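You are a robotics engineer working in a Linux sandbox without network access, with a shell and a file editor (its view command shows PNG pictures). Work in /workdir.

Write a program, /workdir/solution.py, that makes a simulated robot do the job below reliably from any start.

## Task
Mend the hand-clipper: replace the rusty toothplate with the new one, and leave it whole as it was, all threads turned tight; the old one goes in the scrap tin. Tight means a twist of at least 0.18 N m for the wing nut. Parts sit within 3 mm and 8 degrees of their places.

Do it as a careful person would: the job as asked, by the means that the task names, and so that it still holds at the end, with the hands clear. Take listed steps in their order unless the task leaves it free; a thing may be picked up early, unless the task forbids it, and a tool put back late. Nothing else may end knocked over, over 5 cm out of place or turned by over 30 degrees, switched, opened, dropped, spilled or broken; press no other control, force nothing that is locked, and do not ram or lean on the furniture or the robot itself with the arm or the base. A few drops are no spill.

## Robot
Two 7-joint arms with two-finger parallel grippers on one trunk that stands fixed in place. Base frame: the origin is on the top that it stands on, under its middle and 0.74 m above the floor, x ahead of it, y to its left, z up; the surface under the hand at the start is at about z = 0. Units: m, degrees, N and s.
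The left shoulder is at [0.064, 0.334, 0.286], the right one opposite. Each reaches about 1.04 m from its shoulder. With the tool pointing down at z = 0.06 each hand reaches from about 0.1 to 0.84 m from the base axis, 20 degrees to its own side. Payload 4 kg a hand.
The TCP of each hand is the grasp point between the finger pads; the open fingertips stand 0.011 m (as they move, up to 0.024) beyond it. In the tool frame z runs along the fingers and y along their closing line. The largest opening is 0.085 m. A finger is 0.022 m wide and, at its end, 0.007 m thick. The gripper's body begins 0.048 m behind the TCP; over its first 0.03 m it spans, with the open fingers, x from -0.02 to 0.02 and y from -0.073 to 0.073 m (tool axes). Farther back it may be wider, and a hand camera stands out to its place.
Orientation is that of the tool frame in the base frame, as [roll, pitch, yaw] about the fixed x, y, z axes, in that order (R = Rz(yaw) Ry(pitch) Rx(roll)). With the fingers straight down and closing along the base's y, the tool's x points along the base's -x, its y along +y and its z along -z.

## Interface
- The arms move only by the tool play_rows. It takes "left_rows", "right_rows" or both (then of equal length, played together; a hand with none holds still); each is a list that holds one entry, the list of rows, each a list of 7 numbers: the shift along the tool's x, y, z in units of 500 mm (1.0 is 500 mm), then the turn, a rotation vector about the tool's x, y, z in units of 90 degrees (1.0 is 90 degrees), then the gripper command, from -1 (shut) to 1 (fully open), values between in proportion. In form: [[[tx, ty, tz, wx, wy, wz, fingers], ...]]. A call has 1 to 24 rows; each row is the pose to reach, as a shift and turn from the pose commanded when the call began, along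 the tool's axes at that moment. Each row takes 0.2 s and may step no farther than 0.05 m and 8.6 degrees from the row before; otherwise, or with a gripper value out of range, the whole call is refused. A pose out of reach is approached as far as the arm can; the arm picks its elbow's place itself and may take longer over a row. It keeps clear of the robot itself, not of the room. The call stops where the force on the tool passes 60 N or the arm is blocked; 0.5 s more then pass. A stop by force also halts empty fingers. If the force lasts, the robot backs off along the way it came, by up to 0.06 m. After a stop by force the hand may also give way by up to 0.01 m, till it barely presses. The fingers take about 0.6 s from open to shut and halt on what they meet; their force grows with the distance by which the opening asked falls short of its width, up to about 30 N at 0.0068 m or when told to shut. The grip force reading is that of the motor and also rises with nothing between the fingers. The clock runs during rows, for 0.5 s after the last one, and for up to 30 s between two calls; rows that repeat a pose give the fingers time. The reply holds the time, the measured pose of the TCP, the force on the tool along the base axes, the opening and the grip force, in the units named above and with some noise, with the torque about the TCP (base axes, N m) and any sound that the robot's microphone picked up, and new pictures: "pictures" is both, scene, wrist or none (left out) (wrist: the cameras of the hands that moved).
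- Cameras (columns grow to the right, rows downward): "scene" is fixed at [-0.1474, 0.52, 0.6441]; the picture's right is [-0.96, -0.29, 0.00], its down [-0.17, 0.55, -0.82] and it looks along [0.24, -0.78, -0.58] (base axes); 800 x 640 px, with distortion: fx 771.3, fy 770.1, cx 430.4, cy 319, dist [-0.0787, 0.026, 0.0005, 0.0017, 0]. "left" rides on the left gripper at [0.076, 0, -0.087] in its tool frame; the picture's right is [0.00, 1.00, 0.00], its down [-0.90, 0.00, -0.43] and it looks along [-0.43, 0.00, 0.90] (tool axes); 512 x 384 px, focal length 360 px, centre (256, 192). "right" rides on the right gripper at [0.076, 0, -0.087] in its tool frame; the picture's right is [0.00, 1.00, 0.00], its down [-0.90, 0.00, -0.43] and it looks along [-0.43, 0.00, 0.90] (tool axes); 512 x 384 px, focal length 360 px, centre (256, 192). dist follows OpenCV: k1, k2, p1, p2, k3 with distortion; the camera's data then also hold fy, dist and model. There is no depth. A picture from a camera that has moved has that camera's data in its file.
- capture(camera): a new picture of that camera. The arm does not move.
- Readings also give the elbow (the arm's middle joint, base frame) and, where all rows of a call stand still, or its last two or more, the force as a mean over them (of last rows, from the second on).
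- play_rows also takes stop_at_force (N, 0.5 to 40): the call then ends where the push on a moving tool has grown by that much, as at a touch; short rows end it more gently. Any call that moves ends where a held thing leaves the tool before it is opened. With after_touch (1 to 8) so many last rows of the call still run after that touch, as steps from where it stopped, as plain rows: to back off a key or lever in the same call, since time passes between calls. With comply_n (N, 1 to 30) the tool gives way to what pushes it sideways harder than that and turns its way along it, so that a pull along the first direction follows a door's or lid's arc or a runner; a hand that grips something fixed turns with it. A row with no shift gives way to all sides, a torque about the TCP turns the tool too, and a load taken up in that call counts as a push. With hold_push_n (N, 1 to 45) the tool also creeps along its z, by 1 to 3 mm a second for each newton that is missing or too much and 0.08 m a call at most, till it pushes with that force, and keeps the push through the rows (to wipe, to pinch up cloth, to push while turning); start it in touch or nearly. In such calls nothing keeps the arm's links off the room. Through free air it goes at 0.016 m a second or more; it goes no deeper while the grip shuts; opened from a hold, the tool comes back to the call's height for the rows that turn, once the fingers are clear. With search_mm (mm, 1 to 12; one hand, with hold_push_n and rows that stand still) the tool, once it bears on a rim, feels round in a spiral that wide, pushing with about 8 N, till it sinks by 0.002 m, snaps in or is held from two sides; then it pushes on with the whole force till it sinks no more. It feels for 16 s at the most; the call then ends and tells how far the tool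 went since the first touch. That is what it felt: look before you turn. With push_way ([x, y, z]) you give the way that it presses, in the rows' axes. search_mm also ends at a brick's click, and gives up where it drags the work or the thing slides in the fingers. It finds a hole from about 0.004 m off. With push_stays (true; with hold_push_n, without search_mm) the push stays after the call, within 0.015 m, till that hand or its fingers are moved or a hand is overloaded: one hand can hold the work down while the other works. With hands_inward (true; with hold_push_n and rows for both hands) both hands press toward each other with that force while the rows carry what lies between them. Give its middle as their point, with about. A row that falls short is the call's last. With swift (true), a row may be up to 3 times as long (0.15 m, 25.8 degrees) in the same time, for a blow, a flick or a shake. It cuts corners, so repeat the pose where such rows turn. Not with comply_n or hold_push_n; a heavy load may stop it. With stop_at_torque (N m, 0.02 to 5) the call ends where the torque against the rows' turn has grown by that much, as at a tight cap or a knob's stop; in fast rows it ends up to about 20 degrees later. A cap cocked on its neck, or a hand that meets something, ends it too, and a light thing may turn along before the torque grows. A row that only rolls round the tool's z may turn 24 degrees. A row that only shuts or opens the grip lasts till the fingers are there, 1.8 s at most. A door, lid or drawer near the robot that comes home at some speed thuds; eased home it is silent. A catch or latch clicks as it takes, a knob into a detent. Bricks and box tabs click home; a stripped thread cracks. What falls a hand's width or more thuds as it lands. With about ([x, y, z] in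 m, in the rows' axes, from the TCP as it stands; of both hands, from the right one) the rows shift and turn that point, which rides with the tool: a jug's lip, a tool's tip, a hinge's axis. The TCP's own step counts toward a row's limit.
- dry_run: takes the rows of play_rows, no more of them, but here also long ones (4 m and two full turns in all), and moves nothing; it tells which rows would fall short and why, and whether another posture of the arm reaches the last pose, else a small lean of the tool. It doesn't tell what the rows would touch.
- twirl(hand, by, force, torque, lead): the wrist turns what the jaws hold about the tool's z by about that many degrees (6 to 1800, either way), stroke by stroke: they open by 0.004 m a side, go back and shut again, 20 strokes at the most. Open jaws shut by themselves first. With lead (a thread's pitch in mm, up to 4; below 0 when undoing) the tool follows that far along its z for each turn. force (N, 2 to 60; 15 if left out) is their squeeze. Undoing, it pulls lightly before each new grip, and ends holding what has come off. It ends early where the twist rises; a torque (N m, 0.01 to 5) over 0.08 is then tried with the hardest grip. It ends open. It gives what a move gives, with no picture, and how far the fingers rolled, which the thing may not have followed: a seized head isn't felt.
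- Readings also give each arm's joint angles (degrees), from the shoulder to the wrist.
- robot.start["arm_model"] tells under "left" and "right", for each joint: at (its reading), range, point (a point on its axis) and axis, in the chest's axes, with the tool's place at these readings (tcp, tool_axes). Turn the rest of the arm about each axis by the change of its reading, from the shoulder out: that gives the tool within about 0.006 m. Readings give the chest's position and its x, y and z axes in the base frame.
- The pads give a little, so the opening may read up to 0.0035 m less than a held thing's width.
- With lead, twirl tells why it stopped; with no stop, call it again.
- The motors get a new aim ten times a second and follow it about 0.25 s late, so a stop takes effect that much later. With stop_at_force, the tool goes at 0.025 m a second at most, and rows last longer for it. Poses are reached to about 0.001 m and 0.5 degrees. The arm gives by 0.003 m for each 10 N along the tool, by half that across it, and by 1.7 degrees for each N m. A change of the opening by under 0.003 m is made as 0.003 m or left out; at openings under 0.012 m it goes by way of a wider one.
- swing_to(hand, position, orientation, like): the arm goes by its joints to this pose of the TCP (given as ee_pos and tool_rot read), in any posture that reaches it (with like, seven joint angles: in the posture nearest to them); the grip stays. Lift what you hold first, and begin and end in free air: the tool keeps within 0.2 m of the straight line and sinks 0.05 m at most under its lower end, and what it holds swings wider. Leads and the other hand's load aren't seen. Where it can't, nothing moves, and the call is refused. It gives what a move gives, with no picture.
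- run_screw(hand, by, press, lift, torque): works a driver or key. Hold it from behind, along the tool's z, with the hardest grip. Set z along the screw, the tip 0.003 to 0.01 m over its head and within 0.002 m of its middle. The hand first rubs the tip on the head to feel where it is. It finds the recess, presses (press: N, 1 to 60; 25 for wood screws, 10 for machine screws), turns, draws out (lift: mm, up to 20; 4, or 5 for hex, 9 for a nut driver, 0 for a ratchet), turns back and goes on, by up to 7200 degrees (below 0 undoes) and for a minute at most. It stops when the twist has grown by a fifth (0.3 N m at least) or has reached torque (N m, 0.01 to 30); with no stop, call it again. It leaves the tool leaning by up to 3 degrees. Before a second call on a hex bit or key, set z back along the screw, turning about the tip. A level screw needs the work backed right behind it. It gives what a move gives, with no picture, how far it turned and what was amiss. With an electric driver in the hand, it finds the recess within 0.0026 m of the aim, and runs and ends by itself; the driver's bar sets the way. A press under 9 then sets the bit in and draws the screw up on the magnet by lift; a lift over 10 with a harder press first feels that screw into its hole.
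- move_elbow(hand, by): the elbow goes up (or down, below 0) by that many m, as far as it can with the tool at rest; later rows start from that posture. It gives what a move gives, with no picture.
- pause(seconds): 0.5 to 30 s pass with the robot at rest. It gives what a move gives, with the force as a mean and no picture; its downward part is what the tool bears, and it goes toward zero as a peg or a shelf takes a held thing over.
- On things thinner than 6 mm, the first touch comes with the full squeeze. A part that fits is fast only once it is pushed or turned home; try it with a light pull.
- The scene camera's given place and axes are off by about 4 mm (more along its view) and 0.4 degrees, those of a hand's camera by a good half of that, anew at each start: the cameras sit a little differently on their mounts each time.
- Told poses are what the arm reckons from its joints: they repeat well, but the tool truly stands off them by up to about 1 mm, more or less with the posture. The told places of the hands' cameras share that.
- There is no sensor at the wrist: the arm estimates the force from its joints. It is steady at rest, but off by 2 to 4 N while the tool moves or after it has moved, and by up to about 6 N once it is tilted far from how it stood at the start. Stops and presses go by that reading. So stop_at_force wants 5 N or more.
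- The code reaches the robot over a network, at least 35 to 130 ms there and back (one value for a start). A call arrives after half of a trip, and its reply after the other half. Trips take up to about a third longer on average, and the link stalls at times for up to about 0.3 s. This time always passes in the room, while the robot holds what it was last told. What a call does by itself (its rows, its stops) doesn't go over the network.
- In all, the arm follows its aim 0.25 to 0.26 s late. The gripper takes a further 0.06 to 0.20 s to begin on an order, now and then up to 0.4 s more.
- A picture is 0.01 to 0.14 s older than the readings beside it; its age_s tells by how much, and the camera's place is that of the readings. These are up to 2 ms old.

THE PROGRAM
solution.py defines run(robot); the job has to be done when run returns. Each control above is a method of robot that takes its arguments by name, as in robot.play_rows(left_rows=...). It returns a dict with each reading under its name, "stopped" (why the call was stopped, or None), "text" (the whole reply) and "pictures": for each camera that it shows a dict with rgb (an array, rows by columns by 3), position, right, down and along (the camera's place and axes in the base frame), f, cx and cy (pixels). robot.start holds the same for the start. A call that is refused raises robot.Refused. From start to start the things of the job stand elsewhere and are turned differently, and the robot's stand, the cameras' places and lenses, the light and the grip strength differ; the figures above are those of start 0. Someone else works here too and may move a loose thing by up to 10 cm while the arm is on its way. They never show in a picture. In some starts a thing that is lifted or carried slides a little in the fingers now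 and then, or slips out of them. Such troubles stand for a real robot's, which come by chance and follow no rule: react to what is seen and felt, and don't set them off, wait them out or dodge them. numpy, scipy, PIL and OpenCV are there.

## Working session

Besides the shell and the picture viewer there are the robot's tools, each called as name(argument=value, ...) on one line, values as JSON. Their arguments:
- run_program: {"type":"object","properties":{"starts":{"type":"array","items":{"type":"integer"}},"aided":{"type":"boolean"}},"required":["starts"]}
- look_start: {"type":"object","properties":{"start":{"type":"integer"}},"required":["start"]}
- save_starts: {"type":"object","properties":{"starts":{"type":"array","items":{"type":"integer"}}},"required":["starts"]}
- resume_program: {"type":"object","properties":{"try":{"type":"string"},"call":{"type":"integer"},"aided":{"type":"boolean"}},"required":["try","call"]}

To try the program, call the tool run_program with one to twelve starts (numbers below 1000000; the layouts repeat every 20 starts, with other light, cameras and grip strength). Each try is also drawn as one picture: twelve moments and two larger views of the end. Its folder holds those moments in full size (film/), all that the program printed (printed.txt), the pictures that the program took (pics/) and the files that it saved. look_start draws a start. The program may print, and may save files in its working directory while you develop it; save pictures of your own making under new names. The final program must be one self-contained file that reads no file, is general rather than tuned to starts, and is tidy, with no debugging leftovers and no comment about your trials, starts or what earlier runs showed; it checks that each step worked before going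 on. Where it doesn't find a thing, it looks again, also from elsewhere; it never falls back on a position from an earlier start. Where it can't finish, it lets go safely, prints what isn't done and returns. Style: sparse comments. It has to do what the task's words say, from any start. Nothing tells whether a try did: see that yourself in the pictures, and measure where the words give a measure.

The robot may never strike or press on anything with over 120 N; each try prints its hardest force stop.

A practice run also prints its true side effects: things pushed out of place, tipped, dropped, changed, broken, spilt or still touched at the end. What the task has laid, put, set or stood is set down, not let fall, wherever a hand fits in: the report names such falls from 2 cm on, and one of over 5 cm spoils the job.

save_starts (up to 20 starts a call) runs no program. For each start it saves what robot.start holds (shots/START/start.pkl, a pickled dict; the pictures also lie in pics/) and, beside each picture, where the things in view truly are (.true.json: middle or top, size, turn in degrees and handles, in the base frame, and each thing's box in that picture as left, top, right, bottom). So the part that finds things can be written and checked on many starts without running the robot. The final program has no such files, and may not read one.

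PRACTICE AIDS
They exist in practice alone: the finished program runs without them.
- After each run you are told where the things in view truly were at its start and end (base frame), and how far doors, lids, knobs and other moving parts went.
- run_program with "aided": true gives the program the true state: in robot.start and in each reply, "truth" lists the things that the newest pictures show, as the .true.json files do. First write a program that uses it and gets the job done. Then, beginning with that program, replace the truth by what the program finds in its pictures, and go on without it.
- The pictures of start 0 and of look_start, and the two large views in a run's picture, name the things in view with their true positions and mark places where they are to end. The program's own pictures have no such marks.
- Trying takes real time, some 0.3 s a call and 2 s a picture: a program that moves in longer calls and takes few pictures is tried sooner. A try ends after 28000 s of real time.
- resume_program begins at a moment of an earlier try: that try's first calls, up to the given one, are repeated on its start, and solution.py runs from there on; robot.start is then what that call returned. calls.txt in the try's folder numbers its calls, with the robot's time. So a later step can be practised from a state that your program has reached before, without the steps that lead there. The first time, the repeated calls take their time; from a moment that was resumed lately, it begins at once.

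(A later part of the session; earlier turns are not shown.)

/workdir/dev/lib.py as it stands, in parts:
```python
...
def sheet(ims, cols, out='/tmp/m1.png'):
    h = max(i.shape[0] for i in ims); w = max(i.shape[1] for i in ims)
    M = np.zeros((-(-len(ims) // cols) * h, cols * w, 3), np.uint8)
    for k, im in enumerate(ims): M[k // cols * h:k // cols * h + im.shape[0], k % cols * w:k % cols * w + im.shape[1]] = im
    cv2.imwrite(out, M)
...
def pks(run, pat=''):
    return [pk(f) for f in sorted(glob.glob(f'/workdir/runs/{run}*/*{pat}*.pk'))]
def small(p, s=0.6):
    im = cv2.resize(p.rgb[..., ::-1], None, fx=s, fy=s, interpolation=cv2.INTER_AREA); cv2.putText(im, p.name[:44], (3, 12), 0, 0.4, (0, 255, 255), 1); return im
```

run_program(starts=[2,9,10,12,17,19,34], aided=true)

```text
start 2: the program ran to its end; ended at 33 s after 23 calls; force stops 0; side effects: none; picture: runs/012_start2/film.png
truly, at the start (base frame, m): new toothplate middle [0.06, 0.218, 0.007], turned 164.0 degrees; thumb handle middle [0.122, -0.129, 0.044], turned 0.0 degrees; finger lever middle [0.153, -0.124, 0.047], turned 0.0 degrees; head cover middle [0.14, -0.066, 0.051], turned 0.0 degrees; brass washer middle [0.14, -0.065, 0.066], turned 0.0 degrees; wing nut middle [0.14, -0.065, 0.079], turned 0.0 degrees; rusty toothplate middle [0.14, -0.043, 0.042], turned 0.0 degrees; scrap tin top [0.189, 0.138, 0.004], turned -82.0 degrees; clipper leaflet middle [0.308, -0.239, 0.133], turned -91.0 degrees; scrap tin middle [0.189, 0.138, 0.012], turned -82.0 degrees
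truly, at the end (base frame, m): new toothplate middle [0.06, 0.218, 0.007], turned 164.0 degrees; thumb handle middle [0.122, -0.129, 0.044], turned 0.0 degrees; finger lever middle [0.153, -0.124, 0.047], turned 0.0 degrees; head cover middle [0.14, -0.066, 0.051], turned 0.0 degrees; brass washer middle [0.14, -0.065, 0.066], turned 0.0 degrees; wing nut middle [0.14, -0.065, 0.079], turned 0.0 degrees; rusty toothplate middle [0.14, -0.043, 0.042], turned 0.0 degrees; scrap tin top [0.189, 0.138, 0.004], turned -82.0 degrees; clipper leaflet middle [0.308, -0.239, 0.133], turned -91.0 degrees

start 9: the program ran to its end; ended at 31 s after 23 calls; force stops 0; side effects: none; picture: runs/012_start9/film.png
truly, at the start (base frame, m): new toothplate middle [0.072, -0.059, 0.007], turned 75.0 degrees; thumb handle middle [0.284, -0.111, 0.044], turned 45.0 degrees; finger lever middle [0.302, -0.085, 0.047], turned 45.0 degrees; head cover middle [0.252, -0.054, 0.051], turned 45.0 degrees; brass washer middle [0.251, -0.053, 0.066], turned 45.0 degrees; wing nut middle [0.251, -0.053, 0.079], turned 45.0 degrees; rusty toothplate middle [0.236, -0.038, 0.042], turned 45.0 degrees; clipper leaflet middle [0.462, 0.129, 0.133], turned -42.0 degrees; brass thumb nut middle [0.336, -0.392, 0.007], turned -44.0 degrees; scrap tin middle [0.221, 0.072, 0.012], turned -10.0 degrees
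truly, at the end (base frame, m): new toothplate middle [0.072, -0.059, 0.007], turned 75.0 degrees; thumb handle middle [0.284, -0.111, 0.044], turned 45.0 degrees; finger lever middle [0.302, -0.085, 0.047], turned 45.0 degrees; head cover middle [0.252, -0.054, 0.051], turned 45.0 degrees; brass washer middle [0.251, -0.053, 0.066], turned 45.0 degrees; wing nut middle [0.251, -0.053, 0.079], turned 45.0 degrees; rusty toothplate middle [0.236, -0.038, 0.042], turned 45.0 degrees; scrap tin top [0.221, 0.072, 0.004], turned -10.0 degrees; scrap tin middle [0.221, 0.072, 0.012], turned -10.0 degrees

start 10: the program ran to its end; ended at 33 s after 23 calls; force stops 0; side effects: none; picture: runs/012_start10/film.png
truly, at the start (base frame, m): new toothplate middle [0.049, 0.158, 0.007], turned -25.0 degrees; thumb handle middle [0.122, -0.079, 0.044], turned 0.0 degrees; finger lever middle [0.153, -0.074, 0.047], turned 0.0 degrees; head cover middle [0.14, -0.016, 0.051], turned 0.0 degrees; brass washer middle [0.14, -0.015, 0.066], turned 0.0 degrees; wing nut middle [0.14, -0.015, 0.079], turned 0.0 degrees; rusty toothplate middle [0.14, 0.007, 0.042], turned 0.0 degrees; scrap tin top [0.198, 0.152, 0.004], turned -37.0 degrees; clipper leaflet middle [0.445, -0.133, 0.133], turned -93.0 degrees; scrap tin middle [0.198, 0.152, 0.012], turned -37.0 degrees
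truly, at the end (base frame, m): new toothplate middle [0.049, 0.158, 0.007], turned -25.0 degrees; thumb handle middle [0.122, -0.079, 0.044], turned 0.0 degrees; finger lever middle [0.153, -0.074, 0.047], turned 0.0 degrees; head cover middle [0.14, -0.016, 0.051], turned 0.0 degrees; brass washer middle [0.14, -0.015, 0.066], turned 0.0 degrees; wing nut middle [0.14, -0.015, 0.079], turned 0.0 degrees; rusty toothplate middle [0.14, 0.007, 0.042], turned 0.0 degrees; scrap tin top [0.198, 0.152, 0.004], turned -37.0 degrees; clipper leaflet middle [0.445, -0.133, 0.133], turned -93.0 degrees

start 12: the program ran to its end; ended at 28 s after 23 calls; force stops 0; side effects: none; picture: runs/012_start12/film.png
truly, at the start (base frame, m): new toothplate middle [0.294, -0.041, 0.007], turned 70.0 degrees; thumb handle middle [0.272, -0.279, 0.044], turned 0.0 degrees; finger lever middle [0.303, -0.274, 0.047], turned 0.0 degrees; head cover middle [0.29, -0.216, 0.051], turned 0.0 degrees; brass washer middle [0.29, -0.215, 0.066], turned 0.0 degrees; wing nut middle [0.29, -0.215, 0.079], turned 0.0 degrees; scrap tin top [0.32, 0.055, 0.004], turned -90.0 degrees; clipper leaflet middle [0.516, -0.324, 0.133], turned -82.0 degrees; scrap tin middle [0.32, 0.055, 0.012], turned -90.0 degrees
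truly, at the end (base frame, m): new toothplate middle [0.294, -0.041, 0.007], turned 70.0 degrees; thumb handle middle [0.272, -0.279, 0.044], turned 0.0 degrees; finger lever middle [0.303, -0.274, 0.047], turned 0.0 degrees; head cover middle [0.29, -0.216, 0.051], turned 0.0 degrees; brass washer middle [0.29, -0.215, 0.066], turned 0.0 degrees; wing nut middle [0.29, -0.215, 0.079], turned 0.0 degrees; rusty toothplate middle [0.29, -0.193, 0.042], turned 0.0 degrees; scrap tin top [0.32, 0.055, 0.004], turned -90.0 degrees; brass thumb nut middle [0.11, -0.515, 0.007], turned -89.0 degrees; scrap tin middle [0.32, 0.055, 0.012], turned -90.0 degrees

start 17: the program ran to its end; ended at 28 s after 23 calls; force stops 0; side effects: none; picture: runs/012_start17/film.png
truly, at the start (base frame, m): new toothplate middle [0.127, -0.225, 0.007], turned 157.0 degrees; thumb handle middle [0.222, -0.229, 0.044], turned 0.0 degrees; finger lever middle [0.253, -0.224, 0.047], turned 0.0 degrees; head cover middle [0.24, -0.166, 0.051], turned 0.0 degrees; brass washer middle [0.24, -0.165, 0.066], turned 0.0 degrees; wing nut middle [0.24, -0.165, 0.079], turned 0.0 degrees; rusty toothplate middle [0.24, -0.143, 0.042], turned 0.0 degrees; scrap tin top [0.22, 0.104, 0.004], turned 20.0 degrees; clipper leaflet middle [0.429, -0.283, 0.133], turned -90.0 degrees
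truly, at the end (base frame, m): new toothplate middle [0.127, -0.225, 0.007], turned 157.0 degrees; thumb handle middle [0.222, -0.229, 0.044], turned 0.0 degrees; finger lever middle [0.253, -0.224, 0.047], turned 0.0 degrees; head cover middle [0.24, -0.166, 0.051], turned 0.0 degrees; brass washer middle [0.24, -0.165, 0.066], turned 0.0 degrees; wing nut middle [0.24, -0.165, 0.079], turned 0.0 degrees; rusty toothplate middle [0.24, -0.143, 0.042], turned 0.0 degrees; scrap tin top [0.22, 0.104, 0.004], turned 20.0 degrees; clipper leaflet middle [0.429, -0.283, 0.133], turned -90.0 degrees

start 19: the program ran to its end; ended at 32 s after 23 calls; force stops 0; side effects: none; picture: runs/012_start19/film.png
truly, at the start (base frame, m): new toothplate middle [0.129, -0.015, 0.007], turned 58.0 degrees; thumb handle middle [0.122, -0.179, 0.044], turned 0.0 degrees; finger lever middle [0.153, -0.174, 0.047], turned 0.0 degrees; head cover middle [0.14, -0.116, 0.051], turned 0.0 degrees; brass washer middle [0.14, -0.115, 0.066], turned 0.0 degrees; wing nut middle [0.14, -0.115, 0.079], turned 0.0 degrees; rusty toothplate middle [0.14, -0.093, 0.042], turned 0.0 degrees; clipper leaflet middle [0.386, -0.095, 0.133], turned -104.0 degrees
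truly, at the end (base frame, m): new toothplate middle [0.129, -0.015, 0.007], turned 58.0 degrees; thumb handle middle [0.122, -0.179, 0.044], turned 0.0 degrees; finger lever middle [0.153, -0.174, 0.047], turned 0.0 degrees; head cover middle [0.14, -0.116, 0.051], turned 0.0 degrees; brass washer middle [0.14, -0.115, 0.066], turned 0.0 degrees; wing nut middle [0.14, -0.115, 0.079], turned 0.0 degrees; rusty toothplate middle [0.14, -0.093, 0.042], turned 0.0 degrees; scrap tin top [0.129, 0.155, 0.004], turned -56.0 degrees; clipper leaflet middle [0.386, -0.095, 0.133], turned -104.0 degrees

start 34: the program ran to its end; ended at 28 s after 23 calls; force stops 0; side effects: none; picture: runs/012_start34/film.png
truly, at the start (base frame, m): new toothplate middle [0.175, -0.148, 0.007], turned 138.0 degrees; thumb handle middle [0.272, -0.229, 0.044], turned 0.0 degrees; finger lever middle [0.303, -0.224, 0.047], turned 0.0 degrees; head cover middle [0.29, -0.166, 0.051], turned 0.0 degrees; brass washer middle [0.29, -0.165, 0.066], turned 0.0 degrees; wing nut middle [0.29, -0.165, 0.079], turned 0.0 degrees; rusty toothplate middle [0.29, -0.143, 0.042], turned 0.0 degrees; scrap tin top [0.296, -0.04, 0.004], turned -89.0 degrees; clipper leaflet middle [0.512, -0.259, 0.133], turned -75.0 degrees; scrap tin middle [0.296, -0.04, 0.012], turned -89.0 degrees
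truly, at the end (base frame, m): new toothplate middle [0.175, -0.148, 0.007], turned 138.0 degrees; thumb handle middle [0.272, -0.229, 0.044], turned 0.0 degrees; finger lever middle [0.303, -0.224, 0.047], turned 0.0 degrees; head cover middle [0.29, -0.166, 0.051], turned 0.0 degrees; brass washer middle [0.29, -0.165, 0.066], turned 0.0 degrees; wing nut middle [0.29, -0.165, 0.079], turned 0.0 degrees; rusty toothplate middle [0.29, -0.143, 0.042], turned 0.0 degrees; scrap tin top [0.296, -0.04, 0.004], turned -89.0 degrees; scrap tin middle [0.296, -0.04, 0.012], turned -89.0 degrees; clipper leaflet middle [0.512, -0.259, 0.133], turned -75.0 degrees
```

```bash
cd /workdir/dev; python - <<'EOF'
from lib import *
sheet([small(p,0.55) for p in pks('012')],6)
EOF
```

```text
(no output)
```

View /tmp/m1.png

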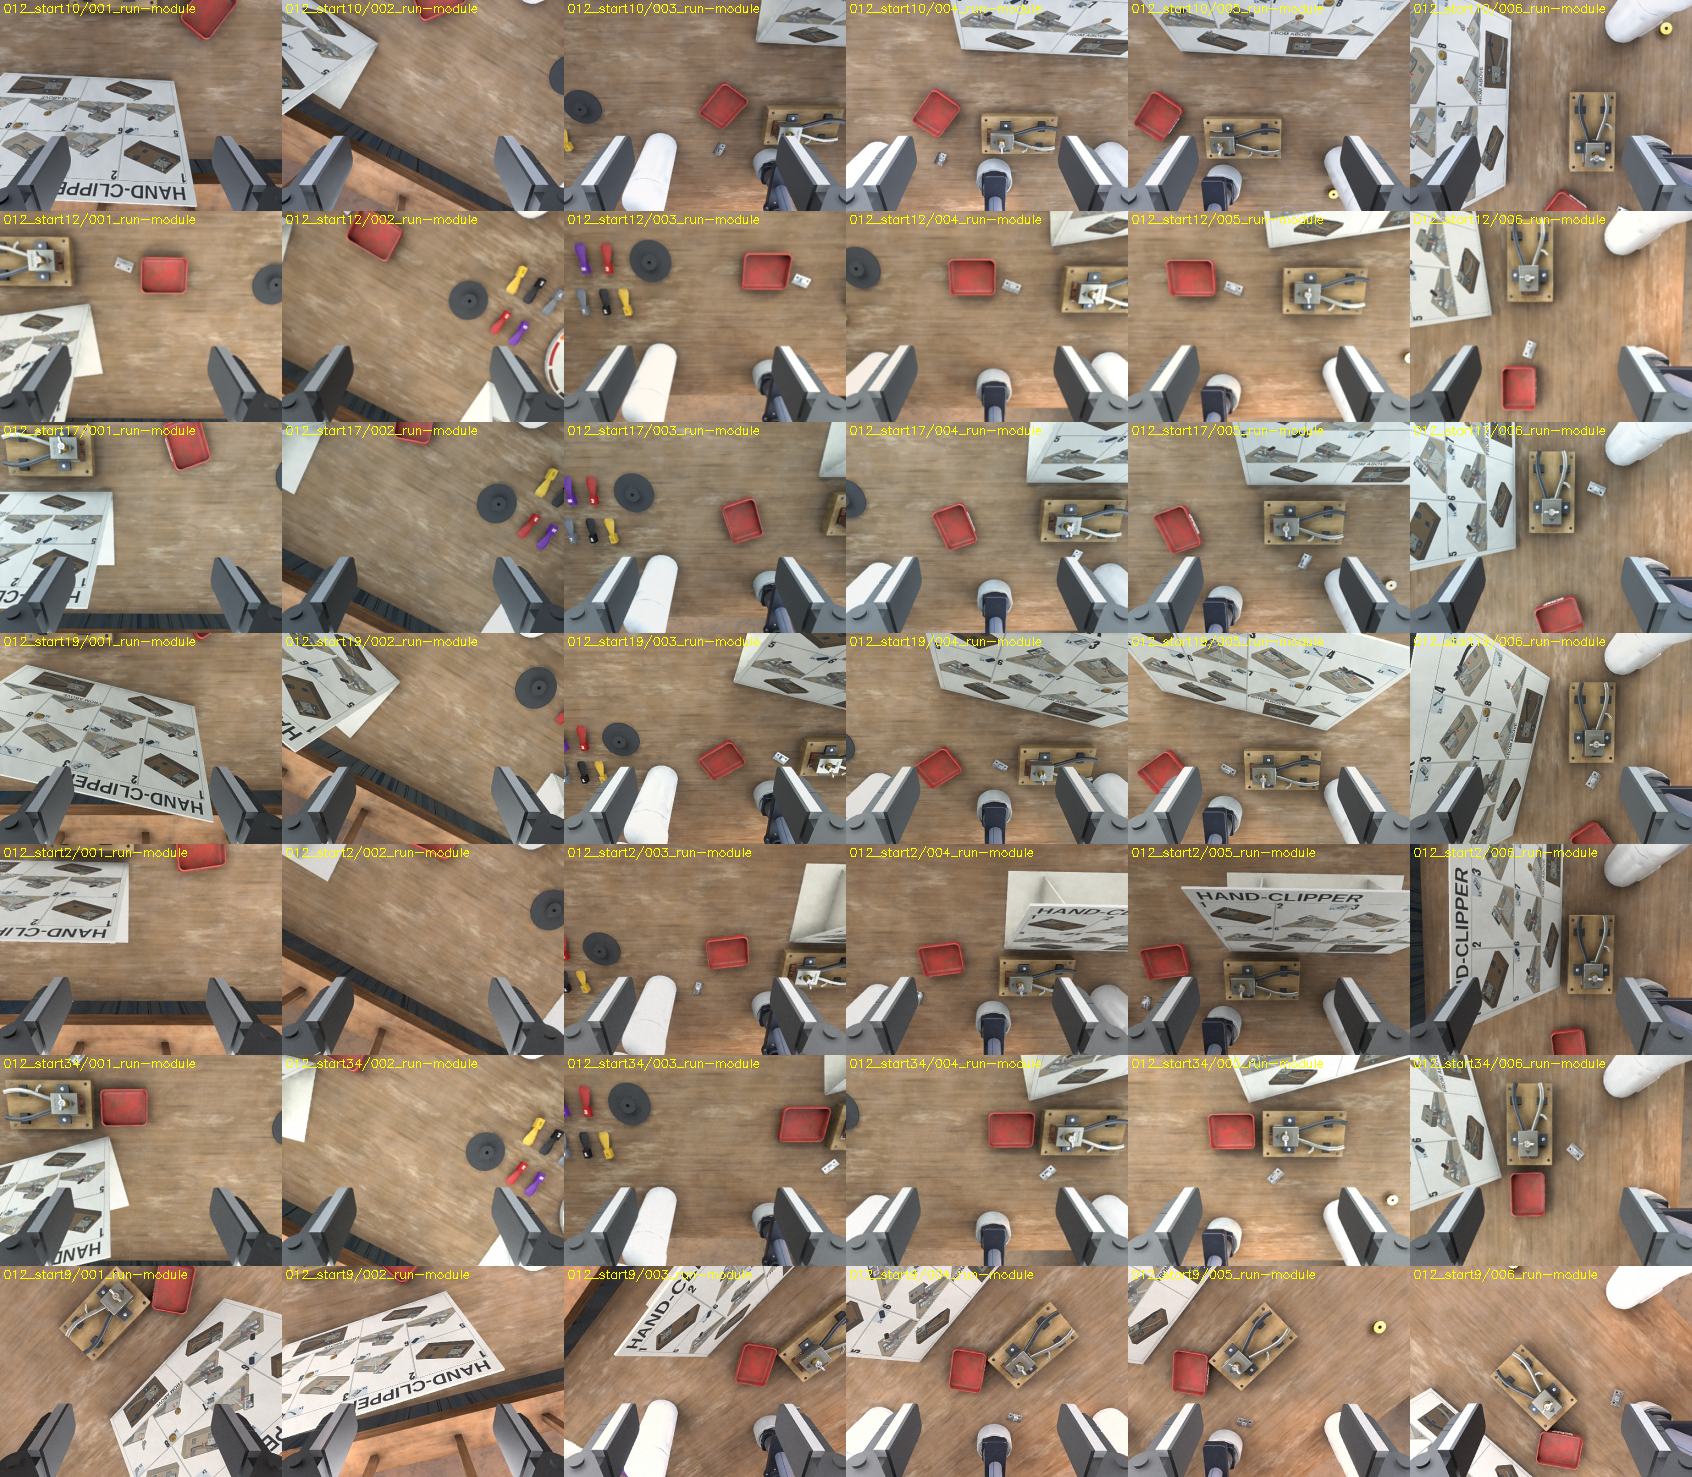

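```bash
cd /workdir; ls; ls src dev runs; cat src/a_geometry.py src/b_vision.py
```

```text
dev
pics
runs
shots
solution.py
src
start0
dev:
base0.py
cal.py
cal16.npy
cal5.npy
cal5.py
e1.py
e2.py
e3.py
e4.py
e5.py
e6.py
e7.py
e8.py
e9.py
geo.py
hook.py
kin0.py
lib.py
models_p.py
mont.py
mv0.py
og.py
refine.py
t1.py
t2.py

runs:
002_start3
003_start16
004_start16
005_start16
006_start16
007_start5
008_start5
009_start5
011_start0
012_start10
012_start12
012_start17
012_start19
012_start2
012_start34
012_start9

src:
a_geometry.py
b_vision.py
c_models.py
d_arm.py
"""Mend the hand-clipper. Lengths are in mm and angles in degrees, except at the robot's interface."""
import cv2
import numpy as np
from scipy import ndimage
from scipy.spatial import ConvexHull
from scipy.spatial.transform import Rotation

UP = np.array([0.0, 0.0, 1.0])
inv = np.linalg.inv
norm = np.linalg.norm


def unit(v):
    return v / np.maximum(norm(v, axis=-1, keepdims=True), 1e-9)


def wrap(angle):
    return (angle + 180) % 360 - 180


def turn(vector):
    return Rotation.from_rotvec(vector, degrees=True).as_matrix()


def rotvec(R):
    return Rotation.from_matrix(R[:3, :3]).as_rotvec(degrees=True)


def pose(p=(0, 0, 0), R=np.eye(3)):
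    T = np.eye(4)
    T[:3, :3], T[:3, 3] = R[:3, :3], p
    return T


def flat(x, y, z=0.0, yaw=0.0):
    return pose((x, y, z), turn(UP * yaw))


def raised(T, dz):
    return flat(0, 0, dz) @ T


def apply(T, points):
    return np.asarray(points, float) @ T[:3, :3].T + T[:3, 3]


def yaw_of(T):
    return np.degrees(np.arctan2(T[1, 0] - T[0, 1], T[0, 0] + T[1, 1]))


def angle(a, b):
    return np.degrees(np.arctan2(norm(np.cross(a, b)), np.dot(a, b)))


def align(a, b):
    """The least turn that takes direction a to b."""
    axis = np.cross(a, b)
    if norm(axis) < 1e-6:
        axis = np.cross(a, np.eye(3)[np.argmin(np.abs(a))])
    return turn(unit(axis) * angle(a, b))


def box(x0, x1, y0, y1, z0, z1):
    return np.array([(x, y, z) for x in (x0, x1) for y in (y0, y1) for z in (z0, z1)], float)


def circle(x, y, z, r, n=24):
    a = np.arange(n) * 2 * np.pi / n
    return np.c_[x + r * np.cos(a), y + r * np.sin(a), np.full(n, z)]


def cylinder(x, y, r, z0, z1, n=24):
    return np.vstack([circle(x, y, z0, r, n), circle(x, y, z1, r, n)])


def rod(nodes, z, r, tall=None):
    nodes, solids = np.array([(x, y, z) for x, y in nodes], float), []
    ring = circle(0, 0, 0, 1, 12)
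    for a, b in zip(nodes, nodes[1:]):
        section = np.outer(ring[:, 0], unit(np.cross(b - a, UP))) * r + np.outer(ring[:, 1], UP) * (tall or r)
        solids.append(np.vstack([a + section, b + section]))
    return solids


def pair(solid, axis=0):
    return [solid, solid * np.where(np.arange(3) == axis, -1, 1)]


class Shape:
    """Convex solids, and marks: outlines of holes or print, anticlockwise as seen from outside."""

    def __init__(self, solids, marks=(), step=1.5):
        self.solids = [np.asarray(s, float) for s in solids]
        hulls = [ConvexHull(s) for s in self.solids]
        faces = [np.unique(h.equations.round(5), axis=0) for h in hulls]
        self.planes = np.vstack(faces)
        self.first = np.cumsum([0] + [len(f) for f in faces[:-1]])
        self.corners = np.vstack(self.solids)
        self.low, self.high = self.corners.min(0), self.corners.max(0)
        self.middle = (self.low + self.high) / 2
        self.radius = norm(self.corners - self.middle, axis=1).max()
        self.vertices = np.vstack([self.corners, *marks])
        edges, start = [], 0
        for k, hull in enumerate(hulls):
            normals = hull.equations[:, :3]
            for i, others in enumerate(hull.neighbors):
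                for corner, j in enumerate(others):
                    if i < j and normals[i] @ normals[j] < 0.9999:
                        edges.append([*(start + np.delete(hull.simplices[i], corner)), k, *normals[i], *normals[j]])
            start += len(hull.points)
        for mark in marks:
            normal = unit(np.cross(mark[1] - mark[0], mark[2] - mark[1]))
            edges += [[start + i, start + (i + 1) % len(mark), -1, *normal, *normal] for i in range(len(mark))]
            start += len(mark)
        edges = np.array(edges)
        ends = edges[:, :2].astype(int)
        spans = self.vertices[ends[:, 1]] - self.vertices[ends[:, 0]]
        counts = np.maximum(np.round(norm(spans, axis=1) / step), 1).astype(int)
        which = np.repeat(np.arange(len(edges)), counts)
        share = np.concatenate([(np.arange(c) + 0.5) / c for c in counts])
        points = self.vertices[ends[which, 0]] + spans[which] * share[:, None]
        n1, n2, owner = edges[which, 3:6], edges[which, 6:9], edges[which, 2]
        sharp = (n1 * n2).sum(1) < 0.6
        inward = np.where(sharp, -0.1, 0)[:, None]
        keep = (owner < 0) | ((self.depth(points + 0.3 * n1 + inward * n2) < 0) & (self.depth(points + 0.3 * n2 + inward * n1) < 0))
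        self.points, self.tangents, self.n1, self.n2 = points[keep], unit(spans[which])[keep], n1[keep], n2[keep]
        self.marked = owner[keep] < 0
        self.sharp = sharp[keep]
        self.length = (norm(spans, axis=1) / counts)[which][keep]
        self.ends, self.share = ends[which][keep], share[keep]

    def depth(self, points):
        """How far inside each point lies; below 0 it is at least that far outside."""
        gaps = points @ self.planes[:, :3].T + self.planes[:, 3]
        return -np.maximum.reduceat(gaps, self.first, axis=1).min(1)

    def hides(self, points, eye, margin):
        a = points @ self.planes[:, :3].T + self.planes[:, 3] - margin
        slope = self.planes[:, :3] @ eye + self.planes[:, 3] - margin - a
        t = -a / np.where(np.abs(slope) < 1e-9, 1e-9, slope)
        enter = np.maximum.reduceat(np.where(slope < 0, t, 0), self.first, axis=1)
        leave = np.minimum.reduceat(np.where(slope < 0, 1, t), self.first, axis=1)
        return (np.maximum(enter, 0) < np.minimum(leave, 1)).any(1)

    def outline(self, eye, pool=slice(None)):
        """Indices of the edge points that are seen from eye."""
        index = np.arange(len(self.points))[pool]
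        sight = unit(eye - self.points[index])
        a, b = (sight * self.n1[index]).sum(1), (sight * self.n2[index]).sum(1)
        index = index[np.where(self.marked[index], a > 0.25, (a * b < 0) | (self.sharp[index] & (a > 0.12) & (b > 0.12)))]
        return index[~self.hides(self.points[index], eye, -0.25)]


def finger_reach(width):
    """How far the fingertips stand beyond the TCP."""
    return np.sqrt(57.15 ** 2 - (width / 2 - 5.5) ** 2) - 32.5


def hand_solids(width):
    h, tip = width / 2, finger_reach(width)
    pad = box(-11, 11, h, h + 7.5, tip - 38, tip)
    finger = np.array([(x, h + y, tip + z) for x in (-13.5, 13.5) for y, z in ((6, -18), (12, -19), (32, -50), (24, -58), (2, -46))])
    link = np.array([(x, y, z) for x in (-19.5, 19.5) for y, z in ((h + 1, tip - 40), (h + 12, tip - 40), (6, -68), (20, -74))])
    strut = np.array([(x, y, z) for x in (-14, 14) for y, z in ((h + 20, tip - 48), (h + 32, tip - 48), (h + 32, -75), (28, -75))])
    return [s for solid in (pad, finger, link, strut) for s in pair(solid, 1)]


HANDS = {}


def hand_shape(width):
    width = round(width)
    if width not in HANDS:
        HANDS[width] = Shape(hand_solids(width), step=5)
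    return HANDS[width]


class Picture:
    def __init__(self, data, tool=None, width=None):
        axes = np.stack([data['right'], data['down'], data['along']], 1)
        self.told = pose(np.array(data['position']) * 1000, Rotation.from_matrix(axes).as_matrix())
        self.place(np.eye(4))
        self.focal = np.array([data['f'], data.get('fy', data['f'])], float)
        self.centre = np.array([data['cx'], data['cy']], float)
        self.dist = np.array(data['dist'], float) if data.get('dist') is not None else np.zeros(5)
        self.rgb = np.asarray(data['rgb'])
        self.size = np.array(self.rgb.shape[1::-1])
        r, g, b = cv2.split(cv2.GaussianBlur(self.rgb.astype(np.float32), (0, 0), 0.7))
        light = (r + g + b) / 3 + 20
        self.features = cv2.merge([13 * np.sqrt(light), 130 * (r - b) / light, 130 * (r + b - 2 * g) / light * 0.7])
        self.tool, self.width = tool, width

    def place(self, mount):
        self.camera = self.told @ mount
        self.eye, self.view = self.camera[:3, 3], inv(self.camera)

    def project(self, points):
        local = apply(self.view, points)
        xy = local[..., :2] / np.maximum(local[..., 2:], 1)
        if self.dist.any():
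            k1, k2, p1, p2, k3 = self.dist[:5]
            x, y = xy[..., 0], xy[..., 1]
            r2 = np.minimum(x * x + y * y, 1.2)
            gain = 1 + r2 * (k1 + r2 * (k2 + r2 * k3))
            xy = np.stack([x * gain + 2 * p1 * x * y + p2 * (r2 + 2 * x * x), y * gain + p1 * (r2 + 2 * y * y) + 2 * p2 * x * y], -1)
        return xy * self.focal + self.centre

    def ground(self, pixels, z):
        """Where the rays through these pixels meet the height z."""
        K = np.array([[self.focal[0], 0, self.centre[0]], [0, self.focal[1], self.centre[1]], [0, 0, 1]])
        xy = cv2.undistortPoints(np.reshape(pixels, (-1, 1, 2)).astype(float), K, self.dist)[:, 0]
        rays = np.c_[xy, np.ones(len(xy))] @ self.camera[:3, :3].T
        return (self.eye + rays * (z - self.eye[2]) / np.minimum(rays[:, 2:], -1e-3)).reshape(*np.shape(pixels)[:-1], 3)

    def inside(self, pixels, border=3):
        return ((pixels >= border) & (pixels < self.size - border)).all(-1)

    def sample(self, image, pixels):
        pixels = pixels.astype(np.float32)
        return cv2.remap(image, pixels[..., 0], pixels[..., 1], cv2.INTER_LINEAR, borderMode=cv2.BORDER_REPLICATE)

    def edges(self, shape, T, others=(), pool=slice(None)):
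        """The shape's visible edge points: their indices, places, pixels and normals in the picture."""
        index = shape.outline(apply(inv(T), self.eye), pool)
        points = apply(T, shape.points[index])
        pixels = self.project(points)
        along = self.project(points + shape.tangents[index] @ T[:3, :3].T) - pixels
        seen = self.inside(pixels) & (norm(along, axis=1) * norm(points - self.eye, axis=1) > 0.3 * self.focal[0])
        screens = [(s, S, -0.25) for s, S in others]
        if self.tool is not None:
            screens.append((hand_shape(self.width), self.tool, 1.0))
        for screen, S, margin in screens:
            S = inv(S)
            seen[seen] = ~screen.hides(apply(S, points[seen]), apply(S, self.eye), margin)
        along = unit(along[seen])
        return index[seen], points[seen], pixels[seen], np.c_[-along[:, 1], along[:, 0]]

    def match(self, pixels, normals, reach):
        """For each edge point the offset to the likeliest edge in the picture, and that edge's quality."""
        n = int(np.ceil(2 * reach + 2)) * 2
        steps = np.arange(-n, n + 1) / 2
        line = pixels[:, None] + steps[None, :, None] * normals[:, None]
        side = np.c_[normals[:, 1], -normals[:, 0]][:, None] * 1.2
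        left, mid, right = (self.sample(self.features, line + k * side) for k in (-1, 0, 1))
        profile = (left + mid + right) / 3
        across = norm(profile[:, 2:] - profile[:, :-2], axis=2)
        lengthwise = norm(left - right, axis=2)[:, 1:-1] / 2.4
        quality = across ** 2 / (across ** 2 + 2 * lengthwise ** 2 + 6.0 ** 2)
        a, b, c = across[:, :-2], across[:, 1:-1], across[:, 2:]
        merit = np.where((b >= a) & (b > c), quality[:, 1:-1] * b ** 0.3, 0) * np.exp(-0.5 * (steps[2:-2] / reach) ** 2)
        rows, k = np.arange(len(pixels)), merit.argmax(1)
        a, b, c = a[rows, k], b[rows, k], c[rows, k]
        offsets = steps[2:-2][k] + np.clip(0.25 * (a - c) / np.minimum(a - 2 * b + c, -1e-6), -0.25, 0.25)
        return offsets, quality[:, 1:-1][rows, k] * (merit[rows, k] > 0)

    def jacobian(self, points, normals, pivot):
        """Pixels along the normals for each mm and degree that the points move about the pivot."""
        local = apply(self.view, points)
        n = normals * self.focal
        rate = (np.c_[n, -(n * local[:, :2]).sum(1) / local[:, 2]] / local[:, 2:]) @ self.view[:3, :3]
        return np.c_[rate, np.radians(np.cross(points - pivot, rate))]


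def nudge(T, step, pivot):
    return pose(pivot + step[:3], turn(step[3:])) @ pose(-pivot) @ T


def weigh(shape, index, offsets, quality, reach):
    return quality * shape.length[index] / (1 + (offsets / (0.6 * reach)) ** 2)


def fit(shape, T, pictures, slack, frame=None, others=(), reaches=(4, 2.5, 1.5, 1, 0.8)):
    """Move the shape till its edges lie on the pictures'. slack: how far it is expected to go along and about frame's axes."""
    frame = pose(apply(T, shape.middle)) if frame is None else frame
    pivot, axes = frame[:3, 3], np.kron(np.eye(2), frame[:3, :3])
    stiffness, moved, score = np.diag(np.maximum(slack, 1e-3) ** -2.0), np.zeros(6), 0.0
    for reach in reaches:
        H, g, found, total = stiffness.copy(), -stiffness @ moved, 0.0, 10.0
        for picture in pictures:
            index, points, pixels, normals = picture.edges(shape, T, others)
            if len(index):
                offsets, quality = picture.match(pixels, normals, reach)
                J = picture.jacobian(points, normals, pivot) @ axes
                weights = weigh(shape, index, offsets, quality, reach)
                H += J.T @ (J * weights[:, None])
                g += J.T @ (weights * offsets)
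                found += (shape.length[index] * quality * np.exp(-offsets ** 2 / 2)).sum()
                total += shape.length[index].sum()
        step = np.linalg.solve(H, g)
        T, moved, score = nudge(T, axes @ step, pivot), moved + step, found / total
    return T, score
```

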